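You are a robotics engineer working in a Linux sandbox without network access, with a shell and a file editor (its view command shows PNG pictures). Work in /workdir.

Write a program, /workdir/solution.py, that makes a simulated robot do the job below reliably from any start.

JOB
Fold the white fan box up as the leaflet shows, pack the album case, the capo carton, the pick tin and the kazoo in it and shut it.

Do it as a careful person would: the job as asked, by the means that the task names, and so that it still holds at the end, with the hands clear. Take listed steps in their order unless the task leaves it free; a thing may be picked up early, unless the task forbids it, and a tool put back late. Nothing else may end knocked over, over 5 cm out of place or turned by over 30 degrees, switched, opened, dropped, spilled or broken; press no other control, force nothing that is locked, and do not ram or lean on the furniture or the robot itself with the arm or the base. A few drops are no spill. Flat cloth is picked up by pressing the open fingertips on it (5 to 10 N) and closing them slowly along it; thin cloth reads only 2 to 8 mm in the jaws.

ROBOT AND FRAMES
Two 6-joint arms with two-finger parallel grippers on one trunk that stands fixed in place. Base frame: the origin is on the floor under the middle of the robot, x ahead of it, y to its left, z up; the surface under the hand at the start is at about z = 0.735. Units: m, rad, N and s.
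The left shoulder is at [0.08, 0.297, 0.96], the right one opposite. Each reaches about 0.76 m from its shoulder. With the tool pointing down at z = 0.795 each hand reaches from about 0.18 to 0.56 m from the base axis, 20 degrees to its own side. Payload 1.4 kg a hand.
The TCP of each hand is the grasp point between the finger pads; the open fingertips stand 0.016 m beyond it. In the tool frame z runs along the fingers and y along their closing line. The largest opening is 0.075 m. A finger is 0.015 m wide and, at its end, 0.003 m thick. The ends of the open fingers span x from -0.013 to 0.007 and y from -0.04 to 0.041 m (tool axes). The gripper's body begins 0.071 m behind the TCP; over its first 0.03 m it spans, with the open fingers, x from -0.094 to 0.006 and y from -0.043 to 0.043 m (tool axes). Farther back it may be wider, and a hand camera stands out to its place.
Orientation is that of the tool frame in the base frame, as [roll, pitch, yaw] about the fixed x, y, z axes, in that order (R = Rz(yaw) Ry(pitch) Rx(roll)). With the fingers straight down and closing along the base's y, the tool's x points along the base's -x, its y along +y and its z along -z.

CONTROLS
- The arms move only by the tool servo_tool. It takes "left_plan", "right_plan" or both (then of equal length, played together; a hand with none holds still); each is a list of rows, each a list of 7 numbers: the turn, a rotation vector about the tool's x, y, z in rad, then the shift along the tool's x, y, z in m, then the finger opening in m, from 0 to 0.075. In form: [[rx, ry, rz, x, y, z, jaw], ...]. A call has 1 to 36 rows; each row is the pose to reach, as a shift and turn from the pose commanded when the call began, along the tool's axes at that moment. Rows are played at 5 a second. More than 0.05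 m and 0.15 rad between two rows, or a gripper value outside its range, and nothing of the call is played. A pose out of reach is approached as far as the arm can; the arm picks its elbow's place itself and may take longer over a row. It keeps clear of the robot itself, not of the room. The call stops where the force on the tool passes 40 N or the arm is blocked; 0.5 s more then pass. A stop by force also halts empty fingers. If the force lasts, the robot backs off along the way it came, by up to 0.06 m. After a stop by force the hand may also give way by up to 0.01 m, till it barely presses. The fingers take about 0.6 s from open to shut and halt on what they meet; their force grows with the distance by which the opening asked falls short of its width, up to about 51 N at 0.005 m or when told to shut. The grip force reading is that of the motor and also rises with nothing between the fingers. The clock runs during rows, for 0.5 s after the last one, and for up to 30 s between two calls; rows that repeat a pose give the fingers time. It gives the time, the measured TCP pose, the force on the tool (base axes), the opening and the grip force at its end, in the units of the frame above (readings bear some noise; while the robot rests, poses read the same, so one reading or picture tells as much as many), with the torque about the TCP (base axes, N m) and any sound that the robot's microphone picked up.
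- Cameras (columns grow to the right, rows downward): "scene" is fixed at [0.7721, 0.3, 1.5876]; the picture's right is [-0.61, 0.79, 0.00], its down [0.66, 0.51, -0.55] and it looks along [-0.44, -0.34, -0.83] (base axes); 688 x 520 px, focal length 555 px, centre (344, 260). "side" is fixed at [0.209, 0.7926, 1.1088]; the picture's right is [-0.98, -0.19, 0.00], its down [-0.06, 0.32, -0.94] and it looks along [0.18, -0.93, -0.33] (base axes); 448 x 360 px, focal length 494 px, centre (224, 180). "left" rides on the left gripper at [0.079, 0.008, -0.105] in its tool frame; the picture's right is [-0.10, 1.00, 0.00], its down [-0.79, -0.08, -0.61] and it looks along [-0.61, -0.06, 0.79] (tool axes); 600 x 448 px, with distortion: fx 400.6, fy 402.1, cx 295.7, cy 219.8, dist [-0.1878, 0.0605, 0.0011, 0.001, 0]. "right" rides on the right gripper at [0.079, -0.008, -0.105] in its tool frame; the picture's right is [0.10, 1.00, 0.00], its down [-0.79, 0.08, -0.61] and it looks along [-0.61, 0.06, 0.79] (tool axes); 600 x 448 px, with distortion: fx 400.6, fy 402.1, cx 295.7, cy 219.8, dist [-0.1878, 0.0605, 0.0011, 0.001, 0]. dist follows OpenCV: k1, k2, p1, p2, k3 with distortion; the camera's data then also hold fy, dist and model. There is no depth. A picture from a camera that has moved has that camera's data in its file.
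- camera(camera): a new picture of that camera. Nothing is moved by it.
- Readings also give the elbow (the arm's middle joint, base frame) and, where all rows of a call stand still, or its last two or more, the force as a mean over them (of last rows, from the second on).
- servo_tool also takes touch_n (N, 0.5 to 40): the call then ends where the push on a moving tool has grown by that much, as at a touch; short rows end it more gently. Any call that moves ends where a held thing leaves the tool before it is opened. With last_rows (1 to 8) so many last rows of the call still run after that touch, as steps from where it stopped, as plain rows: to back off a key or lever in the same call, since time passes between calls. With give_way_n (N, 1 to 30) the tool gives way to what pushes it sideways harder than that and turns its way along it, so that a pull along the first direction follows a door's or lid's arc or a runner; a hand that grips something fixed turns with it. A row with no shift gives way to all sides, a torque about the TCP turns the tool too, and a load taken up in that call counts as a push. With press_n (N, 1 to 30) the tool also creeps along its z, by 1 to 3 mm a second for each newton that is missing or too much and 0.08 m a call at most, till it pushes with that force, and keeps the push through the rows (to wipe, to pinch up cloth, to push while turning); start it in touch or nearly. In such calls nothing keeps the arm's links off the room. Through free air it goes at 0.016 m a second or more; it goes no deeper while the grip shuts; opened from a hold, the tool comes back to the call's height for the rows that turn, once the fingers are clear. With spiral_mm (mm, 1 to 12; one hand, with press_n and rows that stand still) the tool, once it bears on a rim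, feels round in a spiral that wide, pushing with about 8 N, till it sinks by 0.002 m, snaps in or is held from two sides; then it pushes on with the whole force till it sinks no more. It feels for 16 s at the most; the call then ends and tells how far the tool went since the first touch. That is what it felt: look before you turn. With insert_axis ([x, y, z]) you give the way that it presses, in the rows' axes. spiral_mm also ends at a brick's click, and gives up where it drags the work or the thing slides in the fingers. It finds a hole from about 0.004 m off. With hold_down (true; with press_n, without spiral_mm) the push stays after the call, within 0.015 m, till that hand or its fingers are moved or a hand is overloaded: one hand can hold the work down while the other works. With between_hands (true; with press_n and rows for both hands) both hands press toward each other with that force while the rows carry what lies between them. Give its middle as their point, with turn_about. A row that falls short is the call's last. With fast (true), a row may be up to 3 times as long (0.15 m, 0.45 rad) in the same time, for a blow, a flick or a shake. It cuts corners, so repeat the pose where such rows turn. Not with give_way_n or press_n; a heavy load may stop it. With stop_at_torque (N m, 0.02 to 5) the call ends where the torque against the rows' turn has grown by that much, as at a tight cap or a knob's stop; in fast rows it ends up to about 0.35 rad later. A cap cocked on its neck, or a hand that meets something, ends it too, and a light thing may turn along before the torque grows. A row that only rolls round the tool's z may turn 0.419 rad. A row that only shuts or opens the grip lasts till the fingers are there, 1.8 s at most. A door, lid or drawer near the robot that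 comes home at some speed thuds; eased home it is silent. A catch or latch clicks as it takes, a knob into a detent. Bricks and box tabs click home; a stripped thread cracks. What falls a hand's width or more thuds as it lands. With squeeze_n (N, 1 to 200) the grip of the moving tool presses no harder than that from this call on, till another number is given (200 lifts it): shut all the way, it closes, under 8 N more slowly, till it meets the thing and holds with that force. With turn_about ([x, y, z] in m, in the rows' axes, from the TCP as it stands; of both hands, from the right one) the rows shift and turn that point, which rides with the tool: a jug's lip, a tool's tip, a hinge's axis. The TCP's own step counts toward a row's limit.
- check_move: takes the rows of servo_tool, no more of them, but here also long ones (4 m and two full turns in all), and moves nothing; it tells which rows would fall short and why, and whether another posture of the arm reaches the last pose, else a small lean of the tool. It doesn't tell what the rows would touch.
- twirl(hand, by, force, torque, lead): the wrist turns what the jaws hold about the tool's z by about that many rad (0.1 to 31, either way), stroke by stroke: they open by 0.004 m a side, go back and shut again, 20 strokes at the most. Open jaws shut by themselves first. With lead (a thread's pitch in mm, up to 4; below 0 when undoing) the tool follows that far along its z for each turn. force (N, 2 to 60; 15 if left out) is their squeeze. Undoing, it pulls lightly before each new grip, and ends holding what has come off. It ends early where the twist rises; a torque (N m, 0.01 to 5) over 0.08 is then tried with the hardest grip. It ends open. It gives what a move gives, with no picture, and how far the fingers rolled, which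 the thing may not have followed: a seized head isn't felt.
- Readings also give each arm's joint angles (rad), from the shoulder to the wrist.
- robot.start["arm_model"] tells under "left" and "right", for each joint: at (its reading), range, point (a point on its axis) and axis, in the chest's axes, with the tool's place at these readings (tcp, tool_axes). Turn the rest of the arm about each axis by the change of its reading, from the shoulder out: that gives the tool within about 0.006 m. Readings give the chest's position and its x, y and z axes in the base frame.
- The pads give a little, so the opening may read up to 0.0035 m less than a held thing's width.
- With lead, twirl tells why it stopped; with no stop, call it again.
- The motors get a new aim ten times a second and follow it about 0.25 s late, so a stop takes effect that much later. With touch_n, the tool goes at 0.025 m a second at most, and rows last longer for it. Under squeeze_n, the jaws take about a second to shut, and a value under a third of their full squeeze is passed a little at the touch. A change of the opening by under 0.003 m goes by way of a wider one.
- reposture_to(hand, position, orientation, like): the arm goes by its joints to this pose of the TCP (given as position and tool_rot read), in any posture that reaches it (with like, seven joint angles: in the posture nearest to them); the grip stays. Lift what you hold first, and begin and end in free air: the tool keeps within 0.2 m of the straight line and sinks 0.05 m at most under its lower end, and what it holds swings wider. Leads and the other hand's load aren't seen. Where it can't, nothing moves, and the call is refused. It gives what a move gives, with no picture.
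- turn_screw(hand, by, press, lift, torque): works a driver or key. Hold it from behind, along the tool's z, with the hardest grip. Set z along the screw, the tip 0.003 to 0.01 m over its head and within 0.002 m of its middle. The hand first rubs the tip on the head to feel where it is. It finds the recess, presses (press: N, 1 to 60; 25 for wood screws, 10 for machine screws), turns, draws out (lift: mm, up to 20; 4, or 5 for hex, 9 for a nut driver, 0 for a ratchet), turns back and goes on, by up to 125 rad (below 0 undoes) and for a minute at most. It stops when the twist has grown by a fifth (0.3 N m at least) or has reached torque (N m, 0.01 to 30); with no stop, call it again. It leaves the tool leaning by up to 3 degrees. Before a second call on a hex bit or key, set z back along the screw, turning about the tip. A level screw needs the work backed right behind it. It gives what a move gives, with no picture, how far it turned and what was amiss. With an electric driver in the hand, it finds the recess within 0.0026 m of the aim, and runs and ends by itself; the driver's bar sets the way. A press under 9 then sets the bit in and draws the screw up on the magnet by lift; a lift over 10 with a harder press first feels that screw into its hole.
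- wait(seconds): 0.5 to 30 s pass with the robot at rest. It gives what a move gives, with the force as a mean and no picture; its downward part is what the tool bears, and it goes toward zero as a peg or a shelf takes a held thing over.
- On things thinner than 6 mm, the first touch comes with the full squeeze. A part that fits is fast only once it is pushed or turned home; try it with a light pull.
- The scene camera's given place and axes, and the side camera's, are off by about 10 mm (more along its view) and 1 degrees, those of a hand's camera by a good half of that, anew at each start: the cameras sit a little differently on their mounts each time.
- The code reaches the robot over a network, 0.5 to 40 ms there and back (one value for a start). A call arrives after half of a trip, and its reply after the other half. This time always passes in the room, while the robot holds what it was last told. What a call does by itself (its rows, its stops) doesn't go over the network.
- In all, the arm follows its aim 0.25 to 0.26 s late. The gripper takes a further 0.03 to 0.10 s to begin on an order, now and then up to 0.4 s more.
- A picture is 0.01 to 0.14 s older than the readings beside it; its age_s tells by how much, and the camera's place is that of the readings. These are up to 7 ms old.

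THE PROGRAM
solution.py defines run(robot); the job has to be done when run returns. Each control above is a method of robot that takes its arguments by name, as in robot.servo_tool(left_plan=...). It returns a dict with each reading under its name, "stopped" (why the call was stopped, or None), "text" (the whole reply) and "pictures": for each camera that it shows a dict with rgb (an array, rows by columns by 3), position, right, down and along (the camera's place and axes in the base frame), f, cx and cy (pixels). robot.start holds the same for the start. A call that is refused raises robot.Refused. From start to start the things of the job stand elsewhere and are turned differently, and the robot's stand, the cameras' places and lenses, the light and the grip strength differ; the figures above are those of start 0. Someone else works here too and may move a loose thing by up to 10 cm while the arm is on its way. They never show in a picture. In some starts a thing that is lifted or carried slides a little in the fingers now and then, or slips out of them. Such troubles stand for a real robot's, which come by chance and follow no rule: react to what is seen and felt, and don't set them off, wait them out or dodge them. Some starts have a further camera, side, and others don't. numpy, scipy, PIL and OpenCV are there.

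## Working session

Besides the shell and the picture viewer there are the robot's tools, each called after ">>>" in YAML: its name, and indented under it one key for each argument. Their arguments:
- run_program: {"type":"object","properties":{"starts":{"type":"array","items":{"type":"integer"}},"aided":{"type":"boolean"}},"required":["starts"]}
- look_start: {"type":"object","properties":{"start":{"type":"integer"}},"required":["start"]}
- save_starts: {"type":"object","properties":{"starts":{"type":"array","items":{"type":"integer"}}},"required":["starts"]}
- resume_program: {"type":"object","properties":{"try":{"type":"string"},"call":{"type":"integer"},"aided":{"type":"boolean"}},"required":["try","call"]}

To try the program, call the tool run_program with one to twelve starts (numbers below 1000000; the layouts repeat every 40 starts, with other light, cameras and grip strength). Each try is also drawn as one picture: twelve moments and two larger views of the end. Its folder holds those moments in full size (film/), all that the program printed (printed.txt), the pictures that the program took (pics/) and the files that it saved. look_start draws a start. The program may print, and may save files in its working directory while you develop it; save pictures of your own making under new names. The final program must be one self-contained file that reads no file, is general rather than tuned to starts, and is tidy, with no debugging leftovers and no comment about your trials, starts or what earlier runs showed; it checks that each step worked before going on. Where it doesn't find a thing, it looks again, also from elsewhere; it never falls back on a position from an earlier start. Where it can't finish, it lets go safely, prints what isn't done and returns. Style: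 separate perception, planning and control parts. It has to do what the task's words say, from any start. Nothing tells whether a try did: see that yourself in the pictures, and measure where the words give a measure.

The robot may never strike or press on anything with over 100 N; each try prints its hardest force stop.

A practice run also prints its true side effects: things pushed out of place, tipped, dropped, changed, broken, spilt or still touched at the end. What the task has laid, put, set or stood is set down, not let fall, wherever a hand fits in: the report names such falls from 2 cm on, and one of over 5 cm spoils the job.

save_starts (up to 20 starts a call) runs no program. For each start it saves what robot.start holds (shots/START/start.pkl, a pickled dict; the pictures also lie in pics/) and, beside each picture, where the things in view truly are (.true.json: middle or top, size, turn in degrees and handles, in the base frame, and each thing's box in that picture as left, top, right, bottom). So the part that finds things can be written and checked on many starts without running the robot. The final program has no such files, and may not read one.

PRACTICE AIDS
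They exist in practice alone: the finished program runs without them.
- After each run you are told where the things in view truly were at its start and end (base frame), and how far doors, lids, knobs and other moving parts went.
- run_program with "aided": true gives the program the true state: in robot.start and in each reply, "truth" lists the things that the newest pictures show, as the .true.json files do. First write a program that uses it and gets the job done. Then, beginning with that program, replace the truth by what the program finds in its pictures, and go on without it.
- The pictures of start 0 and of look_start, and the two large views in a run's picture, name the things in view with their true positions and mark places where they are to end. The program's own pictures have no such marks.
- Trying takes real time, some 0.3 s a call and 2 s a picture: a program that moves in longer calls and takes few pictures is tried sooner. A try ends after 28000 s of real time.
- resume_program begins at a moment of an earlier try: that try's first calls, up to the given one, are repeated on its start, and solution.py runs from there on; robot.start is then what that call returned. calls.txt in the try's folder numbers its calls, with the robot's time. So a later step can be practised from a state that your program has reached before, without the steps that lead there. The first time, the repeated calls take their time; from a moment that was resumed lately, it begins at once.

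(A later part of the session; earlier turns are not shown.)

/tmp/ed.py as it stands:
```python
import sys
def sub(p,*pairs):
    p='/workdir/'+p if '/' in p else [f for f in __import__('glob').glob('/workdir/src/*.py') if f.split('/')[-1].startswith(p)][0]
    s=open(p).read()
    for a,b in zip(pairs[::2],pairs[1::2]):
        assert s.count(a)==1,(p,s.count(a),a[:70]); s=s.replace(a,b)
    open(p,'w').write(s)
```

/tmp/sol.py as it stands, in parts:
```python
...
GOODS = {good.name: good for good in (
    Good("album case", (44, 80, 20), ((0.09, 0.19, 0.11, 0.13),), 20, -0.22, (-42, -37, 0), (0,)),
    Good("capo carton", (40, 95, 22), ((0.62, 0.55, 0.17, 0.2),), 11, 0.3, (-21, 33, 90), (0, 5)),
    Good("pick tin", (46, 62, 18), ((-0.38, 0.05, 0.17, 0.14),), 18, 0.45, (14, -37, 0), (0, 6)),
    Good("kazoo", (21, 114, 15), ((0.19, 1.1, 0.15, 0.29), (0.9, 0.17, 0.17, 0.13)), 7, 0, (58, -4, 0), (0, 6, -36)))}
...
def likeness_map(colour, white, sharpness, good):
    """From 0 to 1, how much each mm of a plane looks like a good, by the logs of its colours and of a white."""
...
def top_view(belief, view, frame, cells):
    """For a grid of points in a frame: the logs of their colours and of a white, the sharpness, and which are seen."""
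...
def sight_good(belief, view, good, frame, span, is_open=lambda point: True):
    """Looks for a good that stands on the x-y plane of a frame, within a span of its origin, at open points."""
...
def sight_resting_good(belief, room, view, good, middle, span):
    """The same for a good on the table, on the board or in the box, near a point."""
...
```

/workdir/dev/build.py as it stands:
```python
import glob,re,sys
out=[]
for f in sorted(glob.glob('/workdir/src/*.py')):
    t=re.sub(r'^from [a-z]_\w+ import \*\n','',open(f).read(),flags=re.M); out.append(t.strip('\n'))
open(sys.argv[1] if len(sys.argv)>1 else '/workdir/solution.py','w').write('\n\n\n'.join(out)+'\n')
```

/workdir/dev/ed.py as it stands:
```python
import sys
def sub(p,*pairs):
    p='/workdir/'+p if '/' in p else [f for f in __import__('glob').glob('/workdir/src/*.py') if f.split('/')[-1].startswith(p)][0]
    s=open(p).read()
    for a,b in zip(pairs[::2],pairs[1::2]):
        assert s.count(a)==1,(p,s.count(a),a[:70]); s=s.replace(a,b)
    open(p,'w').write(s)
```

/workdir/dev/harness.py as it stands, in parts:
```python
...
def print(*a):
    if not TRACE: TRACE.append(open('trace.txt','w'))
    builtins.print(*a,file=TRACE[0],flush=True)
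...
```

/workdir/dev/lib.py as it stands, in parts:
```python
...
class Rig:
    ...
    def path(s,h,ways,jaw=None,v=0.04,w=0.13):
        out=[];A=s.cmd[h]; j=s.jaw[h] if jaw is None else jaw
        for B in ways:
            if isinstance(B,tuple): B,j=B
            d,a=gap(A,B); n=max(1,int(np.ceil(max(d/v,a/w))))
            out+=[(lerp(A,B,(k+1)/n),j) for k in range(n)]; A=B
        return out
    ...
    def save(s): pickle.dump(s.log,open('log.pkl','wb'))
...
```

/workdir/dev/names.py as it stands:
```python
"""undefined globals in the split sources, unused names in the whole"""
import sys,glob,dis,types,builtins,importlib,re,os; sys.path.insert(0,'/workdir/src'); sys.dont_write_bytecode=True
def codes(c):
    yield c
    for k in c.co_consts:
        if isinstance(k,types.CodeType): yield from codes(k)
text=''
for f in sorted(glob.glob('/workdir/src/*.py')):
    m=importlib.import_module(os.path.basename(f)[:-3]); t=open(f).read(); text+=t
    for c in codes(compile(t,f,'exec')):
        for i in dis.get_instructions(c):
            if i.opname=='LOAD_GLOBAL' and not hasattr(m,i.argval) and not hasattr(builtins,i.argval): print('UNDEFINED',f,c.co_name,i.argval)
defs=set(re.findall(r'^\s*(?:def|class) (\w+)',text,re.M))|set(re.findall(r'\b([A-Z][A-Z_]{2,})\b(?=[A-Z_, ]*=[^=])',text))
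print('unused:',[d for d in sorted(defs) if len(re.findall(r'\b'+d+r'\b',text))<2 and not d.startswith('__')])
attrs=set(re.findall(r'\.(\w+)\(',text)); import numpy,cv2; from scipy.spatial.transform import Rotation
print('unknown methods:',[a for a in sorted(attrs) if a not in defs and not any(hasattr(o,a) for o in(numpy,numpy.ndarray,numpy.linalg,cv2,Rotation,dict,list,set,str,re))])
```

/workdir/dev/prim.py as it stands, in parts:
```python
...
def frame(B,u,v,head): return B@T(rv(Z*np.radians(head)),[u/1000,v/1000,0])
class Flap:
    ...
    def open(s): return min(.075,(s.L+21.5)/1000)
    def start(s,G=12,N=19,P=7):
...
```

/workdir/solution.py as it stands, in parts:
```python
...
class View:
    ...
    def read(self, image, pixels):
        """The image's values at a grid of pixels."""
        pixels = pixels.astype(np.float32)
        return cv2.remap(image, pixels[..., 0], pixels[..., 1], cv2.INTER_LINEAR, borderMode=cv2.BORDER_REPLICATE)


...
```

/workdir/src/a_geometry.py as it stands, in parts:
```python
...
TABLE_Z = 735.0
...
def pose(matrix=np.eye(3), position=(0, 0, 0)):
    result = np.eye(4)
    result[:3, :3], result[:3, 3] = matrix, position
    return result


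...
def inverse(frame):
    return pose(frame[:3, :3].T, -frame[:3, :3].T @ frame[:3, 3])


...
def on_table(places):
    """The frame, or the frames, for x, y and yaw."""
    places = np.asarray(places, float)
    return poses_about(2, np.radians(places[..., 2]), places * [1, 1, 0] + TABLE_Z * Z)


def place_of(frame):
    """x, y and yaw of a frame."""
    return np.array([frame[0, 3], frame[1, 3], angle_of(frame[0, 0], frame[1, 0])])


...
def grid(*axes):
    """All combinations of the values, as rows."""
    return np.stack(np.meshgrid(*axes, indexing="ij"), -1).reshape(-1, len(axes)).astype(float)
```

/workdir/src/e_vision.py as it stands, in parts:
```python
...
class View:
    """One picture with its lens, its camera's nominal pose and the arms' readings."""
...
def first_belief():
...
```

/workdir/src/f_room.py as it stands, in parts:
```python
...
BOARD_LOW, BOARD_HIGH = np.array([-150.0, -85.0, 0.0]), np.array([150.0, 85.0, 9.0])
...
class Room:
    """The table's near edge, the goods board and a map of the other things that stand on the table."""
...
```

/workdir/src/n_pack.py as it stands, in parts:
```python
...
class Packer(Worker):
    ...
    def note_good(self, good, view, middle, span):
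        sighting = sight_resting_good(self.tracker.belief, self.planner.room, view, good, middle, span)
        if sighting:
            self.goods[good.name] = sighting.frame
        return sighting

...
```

```bash
cd /workdir; grep -n "class Belief" -A40 src/e_vision.py; grep -n "def tool_reading" -A8 src/*.py; grep -n "def separation" -A8 src/*.py; ls runs/113_start152/pics/*.png | sed -n '1,2000p' | tail -110 | xargs -n1 basename | tr '\n' ' '; cat start0/pics/000_left.json; ls shots | head -50 | tr '\n' ' '; cat dev/t_kaz.py
```

```text
232:class Belief:
233-    """A Kalman filter's mean and covariance, with named parts."""
234-
235-    def __init__(self, spreads):
236-        sizes = np.cumsum([0] + [len(spread) for spread in spreads.values()])
237-        self.parts = {name: slice(start, end) for name, start, end in zip(spreads, sizes, sizes[1:])}
238-        self.mean = np.zeros(sizes[-1])
239-        self.covariance = np.diag(np.concatenate(list(spreads.values())) ** 2.0)
240-
241-    def __getitem__(self, name):
242-        return self.mean[self.parts[name]]
243-
244-    def spread(self, name):
245-        return np.sqrt(np.diag(self.covariance)[self.parts[name]])
246-
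247-    def loosen(self, name, spread):
248-        part = self.parts[name]
249-        self.covariance[part, part] += np.diag(np.broadcast_to(spread, part.stop - part.start) ** 2.0)
250-
251-    def fade(self, name, kept, spread):
252-        """Keeps only a share of what is known of a part whose own spread is given."""
253-        part = self.parts[name]
254-        self.mean[part] *= kept
255-        self.covariance[part] *= kept
256-        self.covariance[:, part] *= kept
257-        self.loosen(name, np.sqrt(1 - kept ** 2) * np.asarray(spread, float))
258-
259-    def reset(self, name, value, spread):
260-        self.fade(name, 0.0, spread)
261-        self.mean[self.parts[name]] = value
262-
263-    def copy(self):
264-        twin = copy.copy(self)
265-        twin.mean, twin.covariance = self.mean.copy(), self.covariance.copy()
266-        return twin
267-
268-    def assuming(self, parts):
269-        """A copy with other values and spreads for some parts, given by name."""
270-        twin = self.copy()
271-        for name, (value, spread) in parts.items():
272-            twin.reset(name, value, spread)
src/e_vision.py:8:def tool_reading(reply, hand):
src/e_vision.py-9-    return pose(Rotation.from_euler("xyz", reply[hand + "_tool_rot"]).as_matrix(),
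src/e_vision.py-10-                1000 * np.array(reply[hand + "_position"]))
src/e_vision.py-11-
src/e_vision.py-12-
src/e_vision.py-13-class View:
src/e_vision.py-14-    """One picture with its lens, its camera's nominal pose and the arms' readings."""
src/e_vision.py-15-
src/e_vision.py-16-    def __init__(self, camera, picture, readings):
src/a_geometry.py:139:def separation(first, second):
src/a_geometry.py-140-    """Distance and angle between two poses."""
src/a_geometry.py-141-    trace = np.trace(first[:3, :3].T @ second[:3, :3])
src/a_geometry.py-142-    return length(second[:3, 3] - first[:3, 3]), np.degrees(np.arccos(np.clip((trace - 1) / 2, -1, 1)))
src/a_geometry.py-143-
src/a_geometry.py-144-
src/a_geometry.py-145-def corners(low, high):
src/a_geometry.py-146-    return grid(*zip(low, high))
src/a_geometry.py-147-
442_left.png 444_left.png 446_left.png 450_left.png 455_left.png 457_left.png 459_left.png 463_left.png 467_left.png 469_left.png 471_left.png 473_left.png 475_left.png 477_left.png 481_left.png 483_left.png 485_left.png 488_left.png 490_left.png 492_left.png 495_scene.png 496_left.png 497_right.png 499_left.png 501_left.png 503_left.png 506_left.png 508_left.png 510_left.png 513_left.png 515_left.png 517_left.png 520_left.png 522_left.png 524_left.png 527_left.png 530_left.png 532_left.png 535_scene.png 536_left.png 537_right.png 539_left.png 541_left.png 543_left.png 546_left.png 548_left.png 550_left.png 553_left.png 555_left.png 557_left.png 560_left.png 562_left.png 564_left.png 567_left.png 570_left.png 572_left.png 575_scene.png 576_left.png 577_right.png 579_left.png 581_left.png 583_left.png 586_left.png 588_left.png 590_left.png 593_left.png 595_left.png 597_left.png 600_left.png 602_left.png 604_left.png 607_left.png 609_left.png 611_left.png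 615_scene.png 616_left.png 617_right.png 619_left.png 621_left.png 623_left.png 626_left.png 628_left.png 630_left.png 633_left.png 635_left.png 637_left.png 640_left.png 642_left.png 644_left.png 647_left.png 649_left.png 651_left.png 655_scene.png 656_left.png 657_right.png 659_left.png 661_left.png 663_left.png 666_left.png 668_left.png 670_left.png 673_left.png 675_left.png 677_left.png 680_left.png 682_left.png 684_left.png 687_left.png 689_left.png 691_left.png {"position": [0.2261, 0.2575, 1.1267], "right": [0.1003, 0.9949, -0.009], "down": [0.7842, -0.0735, 0.6162], "along": [0.6124, -0.0689, -0.7875], "f": 400.6, "cx": 295.7, "cy": 219.8, "fy": 402.1, "dist": [-0.1878, 0.0605, 0.0011, 0.001, 0], "model": "radial", "age_s": 0.04}0 1 10 11 12 13 14 15 16 17 18 19 2 20 21 22 23 24 25 26 27 28 29 3 30 31 32 33 34 35 36 37 38 39 4 5 6 7 8 9 import sys,pickle,glob; sys.path[:0]=['/workdir/src','/workdir/dev']; sys.dont_write_bytecode=True
from o_job import *
from harness import truth_state
np.set_printoptions(precision=0,suppress=True,linewidth=220)
name=sys.argv[2] if len(sys.argv)>2 else 'kazoo'
for run in sorted(glob.glob(f'/workdir/runs/{sys.argv[1]}')):
    try: L=pickle.load(open(run+'/log.pkl','rb'))
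    except Exception: continue
    tr=open(run+'/trace.txt').read().split('\n')
    st=[i for i,l in enumerate(tr) if l.startswith(name+' @')]
    if not st: continue
    n0=int(tr[st[0]].split('@')[1].split()[0]); sty=[l for l in tr[st[0]:] if '(f' in l and ' t' in l][:1]
    calls=[c for c in L['calls'] if c['n']>n0 and c['name']!='camera']
    def tip(c,h='left'):
        b=first_belief(); b.mean[:]=c['belief']; return apply(true_posture(b,h,joints_for(h,tool_reading(c['r'],h))).tool,TIP_Z*Z)
    grab=[c for c in calls if c['at'] and c['at'][0].startswith('take_good')]
    if not grab: continue
    rel=[c for c in calls if c['at'] and c['at'][0].startswith('set_down')]
    if not rel: continue
    rel=rel[0]; g=[c for c in grab if c['n']<rel['n']][-1]; down=[c for c in calls if c['n']<rel['n']][-1]
    h=min(HANDS,key=lambda h:tip(g,h)[2])
    lk=[l for l in L['looks'] if l['n']<=g['n'] and name in l['th']][-1]; t=lk['th'][name]
    fr=pose(turn(Z,t['yaw']+90),np.array(t['centre'])*1e3); off=apply(inverse(fr),tip(g,h))
    after=[l for l in L['looks'] if l['n']>rel['n']][0]; t2=after['th'][name]; tb=truth_state(after['th'])[0]
    q=apply(inverse(on_table(tb)),np.array(t2['centre'])*1e3)
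    print(run[-11:],sty[0].strip() if sty else '','grip off',off,'tip down',apply(inverse(on_table(down['truth'][0])),tip(down,h)),'after',q,'tilt',t2.get('tilt'),'yaw',round(wrap(t2['yaw']+90-tb[2],180)),'fbe %.0f FS %.0f BW %.0f'%tuple(down['truth'][1][k] for k in('far back ear','far wall','back wall')))
```

>>> save_starts:
  starts: [152]

```text
shots/152: start.pkl, pics/000_scene.true.json, pics/000_right.true.json, pics/000_left.true.json, pics/000_side.true.json
```

```bash
cd /workdir; cat > dev/t_152.py <<'E'
import sys,pickle,glob,json; sys.path[:0]=['/workdir/src','/workdir/dev']; sys.dont_write_bytecode=True
from o_job import *
from PIL import Image
np.set_printoptions(precision=1,suppress=True,linewidth=220)
st=pickle.load(open('/workdir/shots/152/start.pkl','rb'))
v0=View('left',st['pictures']['left'],st)
mount=inverse(v0.tools['left'])@v0.nominal
def load(n,width):
    p=json.load(open(f'/workdir/runs/113_start152/pics/{n}_left.json')); p['rgb']=np.array(Image.open(f'/workdir/runs/113_start152/pics/{n}_left.png').convert('RGB'))
    v=View('left',p,st); tool=v.nominal@inverse(mount)
    r=dict(st); r['left_position']=tool[:3,3]/1000; r['left_tool_rot']=Rotation.from_matrix(tool[:3,:3]).as_euler('xyz'); r['left_width']=width/1000
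    return View('left',p,r)
b=first_belief(); b['box'][:]=(402,-130,0)
good=GOODS['kazoo']
if __name__=='__main__':
  for n in (483,485,488,490,492,687,689,691):
    v=load(n,45)
    for dz in (0,):
        pl=pose(position=(504,140,TABLE_Z+BOARD_HIGH[2]+dz))
        s=sight_good(b,v,good,pl,130)
        print(n,v.tools['left'][:3,3],v.tools['left'][:3,2]*100,s and (s.frame[:3,3],place_of(s.frame)[2],s.score))
E
python dev/t_152.py; grep -n "BOARD_LOW\b.*=\|BOARD_HIGH.*=" src/*.py; cat shots/152/pics/000_scene.true.json | python -c "
import json,sys
d=json.load(sys.stdin)
for t in (d if isinstance(d,list) else d.get('things',d)): print(t if not isinstance(t,dict) else {k:t[k] for k in t if k in('name','centre','middle','yaw','turn','size','top')})"
```

```text
483 [517.6 207.8 860.3] [-11.  -49.1 -86.4] (array([489.4, 129.4, 744. ]), np.float64(166.94239330458828), np.float32(0.38638827))
485 [503.6 162.3 797.9] [-18.4 -47.8 -85.9] None
488 [303.1 213.5 922.5] [-22.3   0.5 -97.5] (array([491.4, 146.3, 744. ]), np.float64(171.74703640296926), np.float32(0.55368364))
490 [516.1 208.3 861.2] [-11.4 -49.1 -86.4] (array([489.1, 129.4, 744. ]), np.float64(167.72478012325269), np.float32(0.40297675))
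492 [505.9 163.7 797.9] [-16.8 -48.1 -86. ] None
687 [304.7 213.9 922.1] [-22.7   0.3 -97.4] (array([492.4, 146.3, 744. ]), np.float64(171.35252271240006), np.float32(0.55817276))
689 [514.4 206.8 860. ] [-11.7 -49.  -86.4] (array([489.3, 130.3, 744. ]), np.float64(167.67843000139203), np.float32(0.40185887))
691 [509.8 164.  801.2] [-15.7 -48.1 -86.2] None
src/f_room.py:6:BOARD_LOW, BOARD_HIGH = np.array([-150.0, -85.0, 0.0]), np.array([150.0, 85.0, 9.0])
{'name': 'white fan box', 'centre': [0.333, -0.164, 0.736], 'size': [0.183, 0.163, 0.003], 'yaw': -162.0}
{'name': 'album case', 'centre': [0.359, 0.155, 0.754], 'size': [0.08, 0.044, 0.02], 'yaw': -97.0}
{'name': 'white fan box inside', 'top': [0.333, -0.165, 0.738], 'size': [0.156, 0.126], 'yaw': -162.0}
{'name': 'capo carton', 'centre': [0.435, 0.147, 0.755], 'size': [0.095, 0.04, 0.022], 'yaw': -94.0}
{'name': 'pick tin', 'centre': [0.282, 0.162, 0.753], 'size': [0.062, 0.046, 0.018], 'yaw': -100.0}
{'name': 'kazoo', 'centre': [0.504, 0.14, 0.756], 'size': [0.114, 0.024, 0.024], 'yaw': -100.0}
{'name': 'goods board', 'centre': [0.393, 0.151, 0.739], 'size': [0.17, 0.3, 0.009], 'yaw': -96.0}
{'name': 'white fan box front wall', 'centre': [0.299, -0.061, 0.736]}
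{'name': 'white fan box wall top', 'centre': [0.29, -0.032, 0.736]}
{'name': 'white fan box inner wall', 'centre': [0.281, -0.004, 0.736]}
{'name': 'white fan box left front ear', 'centre': [0.412, -0.025, 0.736]}
{'name': 'white fan box left side', 'centre': [0.445, -0.127, 0.736]}
{'name': 'white fan box right front ear', 'centre': [0.187, -0.098, 0.736]}
{'name': 'white fan box right side', 'centre': [0.22, -0.2, 0.736]}
{'name': 'white fan box back wall', 'centre': [0.366, -0.267, 0.736]}
{'name': 'white fan box left back ear', 'centre': [0.478, -0.23, 0.736]}
```

```bash
cd /workdir; cat > /tmp/t2.py <<'E'
import sys; sys.path[:0]=['/workdir/dev']
from t_152 import *
out=[]
for n in (687,689,691):
    v=load(n,45); pl=pose(position=(504,140,744))
    steps=np.arange(-130,131); cells=grid(steps,steps,[7]).reshape(len(steps),len(steps),3)
    *looks,seen=top_view(b,v,pl,cells)
    val=likeness_map(*looks,good)*seen
    col=np.clip(np.exp(looks[0])-8,0,255).astype(np.uint8)
    out.append(np.vstack([col,np.dstack([val*255]*3).astype(np.uint8)]))
    t=looks[0][...,:2]-looks[0][...,1:]
    for y in range(70,200,12):
        xs=np.where((t[:,y,1]>0.45)&seen[:,y]&(abs(steps)<50))[0]
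        if len(xs): x=int(np.median(xs)); print(n,y-130,x-130,np.round(t[x,y],2).tolist(),col[x,y],round(float(val[x,y]),2))
Image.fromarray(np.hstack(out)).resize((261*3*2,261*2*2)).save('/tmp/lk.png')
E
python /tmp/t2.py; cat dev/t_goods2.py | head -50; ls runs | sed 's/_start.*//' | sort -n | uniq | tail -15 | tr '\n' ' '; ls runs/*/log.pkl | wc -l
```

```text
687 -48 -19 [0.17000000178813934, 1.2400000095367432] [179 149  37] 0.97
687 -36 -20 [0.18000000715255737, 1.2400000095367432] [179 148  37] 0.97
687 -24 -22 [0.1899999976158142, 1.0499999523162842] [167 136  42] 1.0
687 -12 -26 [0.25999999046325684, 1.690000057220459] [105  79   8] 0.22
687 0 -16 [0.25, 1.2400000095367432] [98 74 16] 0.97
687 12 -14 [0.1899999976158142, 1.1799999475479126] [177 145  39] 0.99
687 24 -12 [0.18000000715255737, 1.1699999570846558] [182 150  41] 1.0
687 36 -18 [0.27000001072883606, 1.6699999570846558] [102  75   7] 0.15
689 -60 -24 [0.14000000059604645, 0.5699999928474426] [106  91  48] 0.2
689 -48 -23 [0.1599999964237213, 0.8399999737739563] [184 156  62] 0.84
689 -36 -16 [0.4099999964237213, 0.4699999988079071] [168 108  64] 0.66
689 -12 -6 [0.36000001430511475, 0.5699999928474426] [94 63 32] 0.27
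689 0 -15 [0.23000000417232513, 0.6200000047683716] [84 65 31] 0.32
689 12 -13 [0.15000000596046448, 0.6899999976158142] [194 166  79] 0.47
689 24 -11 [0.14000000059604645, 0.6299999952316284] [196 169  86] 0.31
689 36 -10 [0.12999999523162842, 0.5699999928474426] [198 172  93] 0.2
689 48 -7 [0.14000000059604645, 0.550000011920929] [196 170  94] 0.17
689 60 -6 [0.12999999523162842, 0.5299999713897705] [195 170  97] 0.16
691 -60 -25 [0.14000000059604645, 0.6399999856948853] [185 159  80] 0.34
691 -48 -23 [0.1599999964237213, 0.6700000166893005] [184 155  75] 0.48
691 -36 -9 [0.2199999988079071, 0.699999988079071] [170 134  62] 0.72
691 -24 -6 [0.3100000023841858, 0.46000000834465027] [95 68 40] 0.15
691 -12 -15 [0.7900000214576721, 0.699999988079071] [66 25  8] 0.0
691 0 -14 [0.2199999988079071, 0.6100000143051147] [100  79  39] 0.34
691 12 -11 [0.14000000059604645, 0.5600000023841858] [194 168  92] 0.19
691 24 -4 [0.14000000059604645, 0.6000000238418579] [189 164  86] 0.25
691 36 -2 [0.15000000596046448, 0.7300000190734863] [166 141  64] 0.58
691 48 0 [0.18000000715255737, 0.9399999976158142] [117  97  33] 0.96
691 60 1 [0.1899999976158142, 0.949999988079071] [121  99  33] 0.97
import sys,pickle,json,glob,time,numpy as np,cv2
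sys.path.insert(0,'src'); sys.dont_write_bytecode=True
from g_tracker import *
np.set_printoptions(precision=1,suppress=True,linewidth=200)
class R:
    def __init__(s,b): s.board=b
    ground=Room.ground
    def thing_distance(s,p): return 50
rows=[]
for a in sys.argv[1:]:
    s,cam=a.split(':'); st=pickle.load(open(f'shots/{s}/start.pkl','rb')); al={}
    for f in glob.glob(f'shots/{s}/pics/*.true.json'): al.update({t['name']:t for t in json.load(open(f))['things']})
    b=al['goods board']; room=R(on_table([b['centre'][0]*1e3,b['centre'][1]*1e3,b['yaw']+90]))
    v=View(cam,st['pictures'][cam],st); B=first_belief(); im=v.rgb.copy(); L=[]
    for name,g in GOODS.items():
        f=GoodsFinder(B,room,v,g,room.board[:3,3]+5*Z); L.append(f.likeness*(0.3+0.7*f.free)); o=f'{a} {name[0]}'
        for gs in f.guesses(g,230):
            r,odds,share=fit_good(f.view,f.eye,f.free,gs,RESTING,f.random); o+=f' [{odds:.0f} {share:.2f} {f.tint_share(r):.2f}]'
            for p in good_edges(v,f.eye,g,r.frame).pixels: im[int(p[1]+.5),int(p[0]+.5)]=(255,0,255)
        print(o)
    c=v.pixels(apply(inverse(f.eye),room.board[:3,3])).astype(int); x=int(np.clip(c[0]-130,0,v.width-260)); y=int(np.clip(c[1]-150,0,v.height-300))
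    m=np.dstack([L[1]+L[3]+L[0],L[2]+L[3]+L[0],L[2]+L[0]]).clip(0,1)*255
    rows.append(np.vstack([im[y:y+300,x:x+260],m[y:y+300,x:x+260].astype(np.uint8)]))
cv2.imwrite('dev/v/a.png',cv2.resize(np.hstack(rows)[...,::-1],None,fx=1.4,fy=1.4,interpolation=cv2.INTER_CUBIC))
099 100 101 102 103 104 105 106 107 108 109 110 111 112 113 175
```

View /tmp/lk.png

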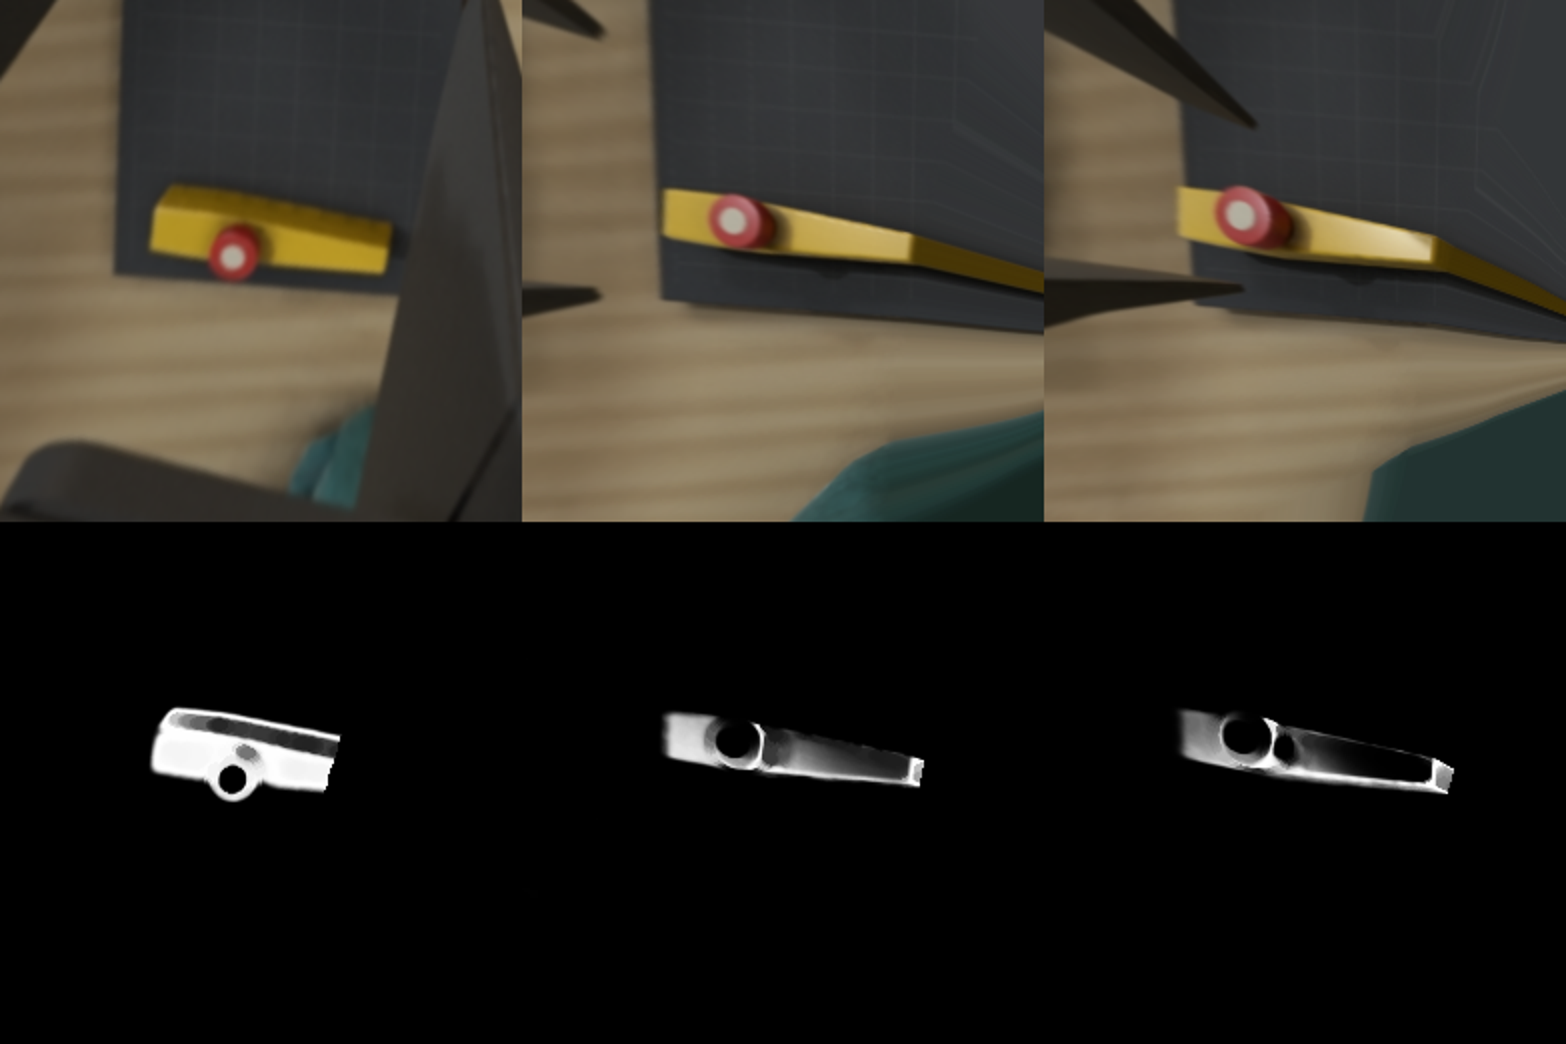

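```bash
cd /workdir; PYTHONPATH=dev:$PYTHONPATH python - <<'E'
from ed import sub
sub('d_','''    @property
    def place_in_box(self):''','''    @property
    def with_sheen(self):
        """The same where it mirrors the light, which pales its colours."""
        return replace(self, tints=self.tints + tuple(tuple(0.55 * np.array(tint)) for tint in self.tints))

    @property
    def place_in_box(self):''')
sub('n_','''        sighting = self.note_good(good, view, expected[:3, 3], 130)
''','''        sighting = (self.note_good(good, view, expected[:3, 3], 130)
                    or self.note_good(good.with_sheen, view, expected[:3, 3], 20))
''')
E
cat > /tmp/t3.py <<'E'
import sys; sys.path[:0]=['/workdir/dev']
from t_152 import *
class R:
    board=on_table([393,151,-6]); ground=Room.ground
    def is_open(s,p): return p[...,0]>0
for n in (483,485,490,492,501,503,508,510,661,663,675,677,689,691):
    v=load(n,45); o=[]
    for g,span,mid in ((good,130,(491,133,744)),(good.with_sheen,20,(491,133,744)),(good.with_sheen,20,(440,133,744)),(good.with_sheen,20,(560,133,744)),(good.with_sheen,20,(491,30,744))):
        s=sight_resting_good(b,R(),v,g,np.array(mid,float),span)
        o.append(s and (np.round(s.frame[:2,3]).tolist(),round(place_of(s.frame)[2]),round(float(s.score),2)))
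    print(n,*o)
E
python /tmp/t3.py
```

```text
483 ([489.0, 129.0], 167, 0.39) ([488.0, 140.0], 171, 0.68) None None None
485 None ([489.0, 132.0], 169, 0.59) None None None
490 ([489.0, 130.0], 168, 0.4) ([488.0, 139.0], 171, 0.68) None None None
492 None ([488.0, 132.0], 169, 0.6) None None None
501 ([489.0, 132.0], 168, 0.4) ([488.0, 139.0], 171, 0.67) None None None
503 None ([488.0, 132.0], 169, 0.61) None None None
508 ([490.0, 133.0], 168, 0.41) ([489.0, 140.0], 171, 0.68) None None None
510 ([490.0, 131.0], 167, 0.34) ([489.0, 132.0], 169, 0.6) None None None
661 ([489.0, 129.0], 167, 0.4) ([488.0, 140.0], 171, 0.68) None None None
663 None ([488.0, 132.0], 168, 0.54) None None None
675 ([489.0, 132.0], 169, 0.43) ([489.0, 139.0], 171, 0.69) None None None
677 None ([488.0, 133.0], 169, 0.62) None None None
689 ([489.0, 131.0], 168, 0.4) ([489.0, 140.0], 171, 0.69) None None None
691 None ([488.0, 133.0], 168, 0.56) None None None
```

```bash
cd /workdir; python dev/wrap.py; python dev/names.py; python dev/build.py; diff solution.py dev/good_111.py; cp solution.py dev/built_114.py; python -c "import ast;ast.parse(open('solution.py').read())"; python - <<'E'
from PIL import Image, ImageDraw
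import glob
W=Image.new('RGB',(4*500,2*374))
for r,s in enumerate((148,153)):
    fs=sorted(glob.glob(f'runs/113_start{s}/pics/*.png'))
    print(s,[f.split('/')[-1] for f in fs[-14:]])
    for i,f in enumerate(fs[-4:]):
        im=Image.open(f).convert('RGB').resize((500,374)); ImageDraw.Draw(im).text((4,4),f'{s} '+f.split('/')[-1],fill='yellow'); W.paste(im,(i*500,r*374))
W.save('/tmp/e2.png')
E
```

```text
unused: ['run']
unknown methods: ['camera', 'default_rng', 'group', 'product', 'reposture_to', 'servo_tool', 'standard_normal']
453,457d452
<     def with_sheen(self):
<         """The same where it mirrors the light, which pales its colours."""
<         return replace(self, tints=self.tints + tuple(tuple(0.55 * np.array(tint)) for tint in self.tints))
< 
<     @property
3433,3434c3428
<         sighting = (self.note_good(good, view, expected[:3, 3], 130)
<                     or self.note_good(good.with_sheen, view, expected[:3, 3], 20))
---
>         sighting = self.note_good(good, view, expected[:3, 3], 130)
148 ['461_left.png', '463_left.png', '467_left.png', '472_left.png', '474_left.png', '476_left.png', '480_left.png', '484_left.png', '486_left.png', '489_right.png', '492_left.png', '493_right.png', '509_scene.png', '510_right.png']
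153 ['460_left.png', '461_scene.png', '465_left.png', '467_left.png', '469_left.png', '473_left.png', '477_left.png', '479_left.png', '483_left.png', '484_right.png', '500_scene.png', '501_right.png', '502_scene.png', '503_right.png']
```

View /tmp/e2.png

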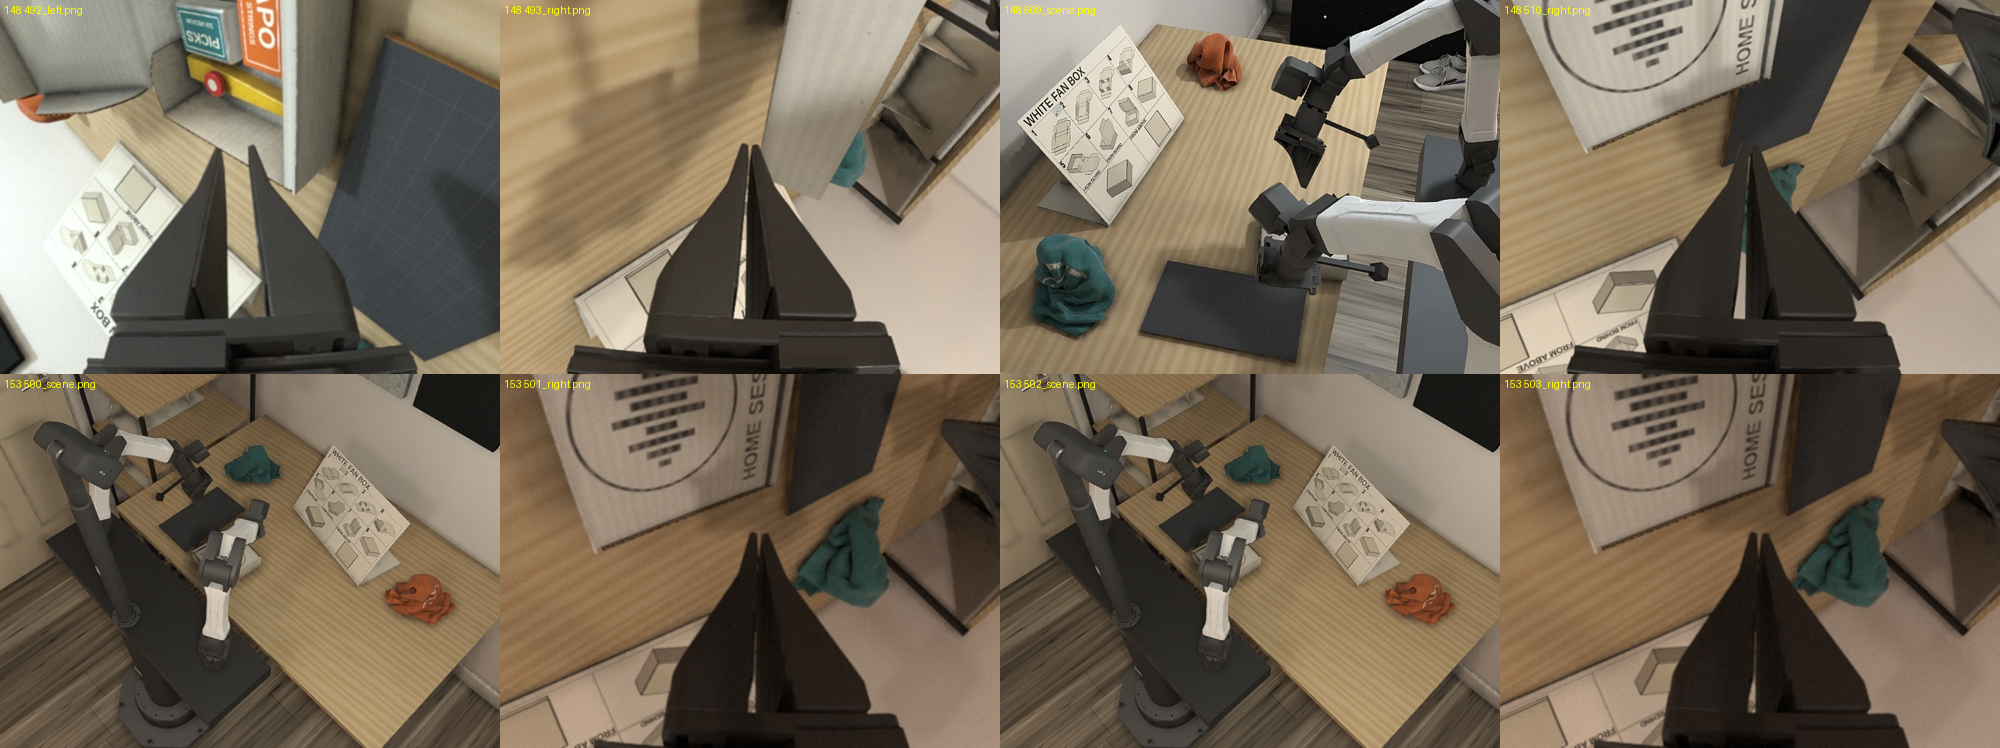

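>>> run_program:
  starts: [152,156,157,158,159,160,161,162,163,164,165,166]
  aided: false

```text
start 152: the program ran to its end; ended at 1185 s after 479 calls; force stops 0; side effects: none; picture: runs/115_start152/film.png
truly, at the start (base frame, m): white fan box middle [0.333, -0.164, 0.736], turned -162.0 degrees; album case middle [0.359, 0.155, 0.754], turned -97.0 degrees; white fan box inside top [0.333, -0.165, 0.738], turned -162.0 degrees; capo carton middle [0.435, 0.147, 0.755], turned -94.0 degrees; pick tin middle [0.282, 0.162, 0.753], turned -100.0 degrees; kazoo middle [0.504, 0.14, 0.756], turned -100.0 degrees; goods board middle [0.393, 0.151, 0.739], turned -96.0 degrees; white fan box front wall middle [0.299, -0.061, 0.736], turned to -0.0 degrees (shut 90.0, open 0.0); white fan box wall top middle [0.29, -0.032, 0.736], turned to -0.0 degrees (shut 90.0, open 0.0); white fan box inner wall middle [0.281, -0.004, 0.736], turned to 0.0 degrees (shut 90.0, open 0.0); white fan box left front ear middle [0.412, -0.025, 0.736], turned to -0.0 degrees (shut 90.0, open 0.0); white fan box left side middle [0.445, -0.127, 0.736], turned to 0.0 degrees (shut 90.0, open 0.0); white fan box right front ear middle [0.187, -0.098, 0.736], turned to -0.0 degrees (shut 90.0, open 0.0); white fan box right side middle [0.22, -0.2, 0.736], turned to 0.0 degrees (shut 90.0, open 0.0); white fan box back wall middle [0.366, -0.267, 0.736], turned to -0.0 degrees (shut 90.0, open 0.0); white fan box left back ear middle [0.478, -0.23, 0.736], turned to 0.0 degrees (shut 90.0, open 0.0)
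truly, at the end (base frame, m): white fan box middle [0.408, -0.109, 0.736], turned 176.0 degrees; album case middle [0.362, -0.141, 0.748], turned -93.0 degrees; white fan box inside top [0.408, -0.11, 0.738], turned 176.0 degrees; capo carton middle [0.39, -0.074, 0.749], turned -3.0 degrees; pick tin middle [0.419, -0.146, 0.747], turned -92.0 degrees; kazoo middle [0.465, -0.12, 0.75], turned -92.0 degrees; white fan box right back ear middle [0.341, -0.183, 0.763], turned to 89.5 degrees (shut 90.0, open 0.0); white fan box back wall middle [0.403, -0.191, 0.763], turned to 87.6 degrees (shut 90.0, open 0.0); white fan box left back ear middle [0.466, -0.191, 0.763], turned to 89.5 degrees (shut 90.0, open 0.0); white fan box right lid wing middle [0.321, -0.107, 0.768], turned to 90.0 degrees (shut 90.0, open 0.0); white fan box lid middle [0.408, -0.116, 0.789], turned to 92.9 degrees (shut 90.0, open 0.0); white fan box right side middle [0.317, -0.103, 0.763], turned to 89.6 degrees (shut 90.0, open 0.0); goods board middle [0.393, 0.151, 0.739], turned -96.0 degrees; white fan box left lid wing middle [0.495, -0.118, 0.768], turned to 91.0 degrees (shut 90.0, open 0.0); white fan box left side middle [0.5, -0.114, 0.763], turned to 89.6 degrees (shut 90.0, open 0.0); white fan box wall top middle [0.413, -0.03, 0.79], turned to 87.4 degrees (shut 90.0, open 0.0)
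truly, parts that move: white fan box front wall turns from 90 (shut) to 0 (open) degrees: -0 at the start, -1 to 90.8 on the way, 89.5 at the end; white fan box wall top turns from 90 (shut) to 0 (open) degrees: -0 at the start, -0.2 to 107.9 on the way, 87.4 at the end; white fan box inner wall turns from 90 (shut) to 0 (open) degrees: 0 at the start, 0 to 108.5 on the way, 91.8 at the end; white fan box left front ear turns from 90 (shut) to 0 (open) degrees: -0 at the start, -0.2 to 139.9 on the way, 89.6 at the end; white fan box left side turns from 90 (shut) to 0 (open) degrees: 0 at the start, 0 to 132.7 on the way, 89.6 at the end; white fan box right front ear turns from 90 (shut) to 0 (open) degrees: -0 at the start, -0 to 137.4 on the way, 89.6 at the end; white fan box right side turns from 90 (shut) to 0 (open) degrees: 0 at the start, 0 to 128.2 on the way, 89.6 at the end; white fan box back wall turns from 90 (shut) to 0 (open) degrees: -0 at the start, -0.2 to 90.5 on the way, 87.6 at the end
The box is folded, packed and shut.

start 156: the program ran to its end; ended at 1082 s after 443 calls; force stops 2, the hardest at 40 N; side effects: none; picture: runs/115_start156/film.png
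truly, at the start (base frame, m): white fan box middle [0.423, -0.185, 0.736], turned 156.0 degrees; album case middle [0.456, 0.17, 0.754], turned -91.0 degrees; white fan box inside top [0.422, -0.186, 0.738], turned 156.0 degrees; capo carton middle [0.532, 0.17, 0.755], turned -88.0 degrees; pick tin middle [0.378, 0.17, 0.753], turned -95.0 degrees; kazoo middle [0.602, 0.17, 0.756], turned -94.0 degrees; white fan box right side middle [0.315, -0.136, 0.736], turned to -0.0 degrees (shut 90.0, open 0.0); white fan box right front ear middle [0.359, -0.038, 0.736], turned to -0.0 degrees (shut 90.0, open 0.0); white fan box right back ear middle [0.271, -0.234, 0.736], turned to 0.0 degrees (shut 90.0, open 0.0); white fan box front wall middle [0.467, -0.086, 0.736], turned to -0.0 degrees (shut 90.0, open 0.0); white fan box back wall middle [0.378, -0.283, 0.736], turned to -0.0 degrees (shut 90.0, open 0.0); white fan box wall top middle [0.479, -0.059, 0.736], turned to -0.0 degrees (shut 90.0, open 0.0); white fan box inner wall middle [0.491, -0.032, 0.736], turned to -0.0 degrees (shut 90.0, open 0.0); white fan box right lid wing middle [0.237, -0.336, 0.736], turned to 0.0 degrees (shut 90.0, open 0.0); goods board middle [0.49, 0.17, 0.739], turned -90.0 degrees; white fan box left side middle [0.53, -0.233, 0.736], turned to -0.0 degrees (shut 90.0, open 0.0)
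truly, at the end (base frame, m): white fan box middle [0.402, -0.096, 0.736], turned -167.0 degrees; album case middle [0.369, -0.141, 0.748], turned -78.0 degrees; white fan box inside top [0.403, -0.098, 0.738], turned -167.0 degrees; capo carton middle [0.371, -0.069, 0.749], turned 13.0 degrees; pick tin middle [0.423, -0.129, 0.747], turned -76.0 degrees; kazoo middle [0.459, -0.091, 0.75], turned -80.0 degrees; white fan box right back ear middle [0.359, -0.186, 0.763], turned to 89.5 degrees (shut 90.0, open 0.0); white fan box back wall middle [0.421, -0.177, 0.763], turned to 87.6 degrees (shut 90.0, open 0.0); white fan box right lid wing middle [0.318, -0.119, 0.769], turned to 90.5 degrees (shut 90.0, open 0.0); white fan box right side middle [0.313, -0.116, 0.763], turned to 89.5 degrees (shut 90.0, open 0.0); white fan box lid middle [0.404, -0.103, 0.789], turned to 92.6 degrees (shut 90.0, open 0.0); white fan box left back ear middle [0.48, -0.159, 0.763], turned to 89.5 degrees (shut 90.0, open 0.0); goods board middle [0.49, 0.17, 0.739], turned -90.0 degrees; white fan box right front ear middle [0.324, -0.033, 0.763], turned to 89.6 degrees (shut 90.0, open 0.0); white fan box left lid wing middle [0.487, -0.081, 0.769], turned to 92.9 degrees (shut 90.0, open 0.0); white fan box wall top middle [0.385, -0.019, 0.79], turned to 81.6 degrees (shut 90.0, open 0.0)
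truly, parts that move: white fan box right side turns from 90 (shut) to 0 (open) degrees: -0 at the start, -0 to 127.5 on the way, 89.5 at the end; white fan box right front ear turns from 90 (shut) to 0 (open) degrees: -0 at the start, -0 to 141.7 on the way, 89.6 at the end; white fan box right back ear turns from 90 (shut) to 0 (open) degrees: 0 at the start, -0.3 to 149.5 on the way, 89.5 at the end; white fan box front wall turns from 90 (shut) to 0 (open) degrees: -0 at the start, -0.3 to 90.5 on the way, 89.5 at the end; white fan box back wall turns from 90 (shut) to 0 (open) degrees: -0 at the start, -0.2 to 90.5 on the way, 87.6 at the end; white fan box wall top turns from 90 (shut) to 0 (open) degrees: -0 at the start, -0.2 to 108.5 on the way, 81.6 at the end; white fan box inner wall turns from 90 (shut) to 0 (open) degrees: -0 at the start, -0.1 to 98.5 on the way, 97.5 at the end; white fan box right lid wing turns from 90 (shut) to 0 (open) degrees: 0 at the start, 0 to 153.9 on the way, 90.5 at the end
The box is folded, packed and shut.

start 157: the program ran to its end; ended at 1914 s after 1050 calls; force stops 3, the hardest at 40 N; side effects: none; picture: runs/115_start157/film.png
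truly, at the start (base frame, m): white fan box middle [0.423, -0.205, 0.736], turned -163.0 degrees; album case middle [0.406, 0.17, 0.754], turned -91.0 degrees; white fan box inside top [0.423, -0.207, 0.738], turned -163.0 degrees; capo carton middle [0.482, 0.17, 0.755], turned -88.0 degrees; pick tin middle [0.328, 0.17, 0.753], turned -94.0 degrees; kazoo middle [0.552, 0.17, 0.756], turned -94.0 degrees; white fan box right front ear middle [0.279, -0.136, 0.736], turned to -0.0 degrees (shut 90.0, open 0.0); white fan box wall top middle [0.383, -0.073, 0.736], turned to -0.0 degrees (shut 90.0, open 0.0); white fan box front wall middle [0.392, -0.101, 0.736], turned to -0.0 degrees (shut 90.0, open 0.0); white fan box inner wall middle [0.375, -0.045, 0.736], turned to -0.0 degrees (shut 90.0, open 0.0); goods board middle [0.44, 0.17, 0.739], turned -90.0 degrees; white fan box right side middle [0.31, -0.239, 0.736], turned to 0.0 degrees (shut 90.0, open 0.0); white fan box left front ear middle [0.505, -0.069, 0.736], turned to -0.0 degrees (shut 90.0, open 0.0); white fan box left side middle [0.536, -0.172, 0.736], turned to 0.0 degrees (shut 90.0, open 0.0); white fan box right back ear middle [0.34, -0.342, 0.736], turned to 0.0 degrees (shut 90.0, open 0.0); white fan box back wall middle [0.454, -0.309, 0.736], turned to -0.0 degrees (shut 90.0, open 0.0)
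truly, at the end (base frame, m): white fan box middle [0.399, -0.088, 0.736], turned -176.0 degrees; album case middle [0.406, 0.17, 0.754], turned -91.0 degrees; white fan box inside top [0.399, -0.09, 0.738], turned -176.0 degrees; capo carton middle [0.482, 0.17, 0.755], turned -88.0 degrees; pick tin middle [0.328, 0.17, 0.753], turned -94.0 degrees; kazoo middle [0.552, 0.17, 0.756], turned -94.0 degrees; white fan box lid flap middle [0.416, -0.331, 0.88], turned to 66.4 degrees (shut 90.0, open 0.0); white fan box right lid wing middle [0.325, -0.27, 0.832], turned to 89.7 degrees (shut 90.0, open 0.0); white fan box lid middle [0.412, -0.274, 0.813], turned to -0.3 degrees (shut 90.0, open 0.0); white fan box left lid wing middle [0.497, -0.258, 0.831], turned to 92.5 degrees (shut 90.0, open 0.0); white fan box right back ear middle [0.342, -0.172, 0.764], turned to 86.3 degrees (shut 90.0, open 0.0); white fan box back wall middle [0.406, -0.191, 0.752], turned to 36.3 degrees (shut 90.0, open 0.0); white fan box right side middle [0.307, -0.094, 0.763], turned to 88.7 degrees (shut 90.0, open 0.0); white fan box left back ear middle [0.467, -0.164, 0.764], turned to 85.4 degrees (shut 90.0, open 0.0); goods board middle [0.44, 0.17, 0.739], turned -90.0 degrees; white fan box left side middle [0.491, -0.081, 0.763], turned to 88.7 degrees (shut 90.0, open 0.0)
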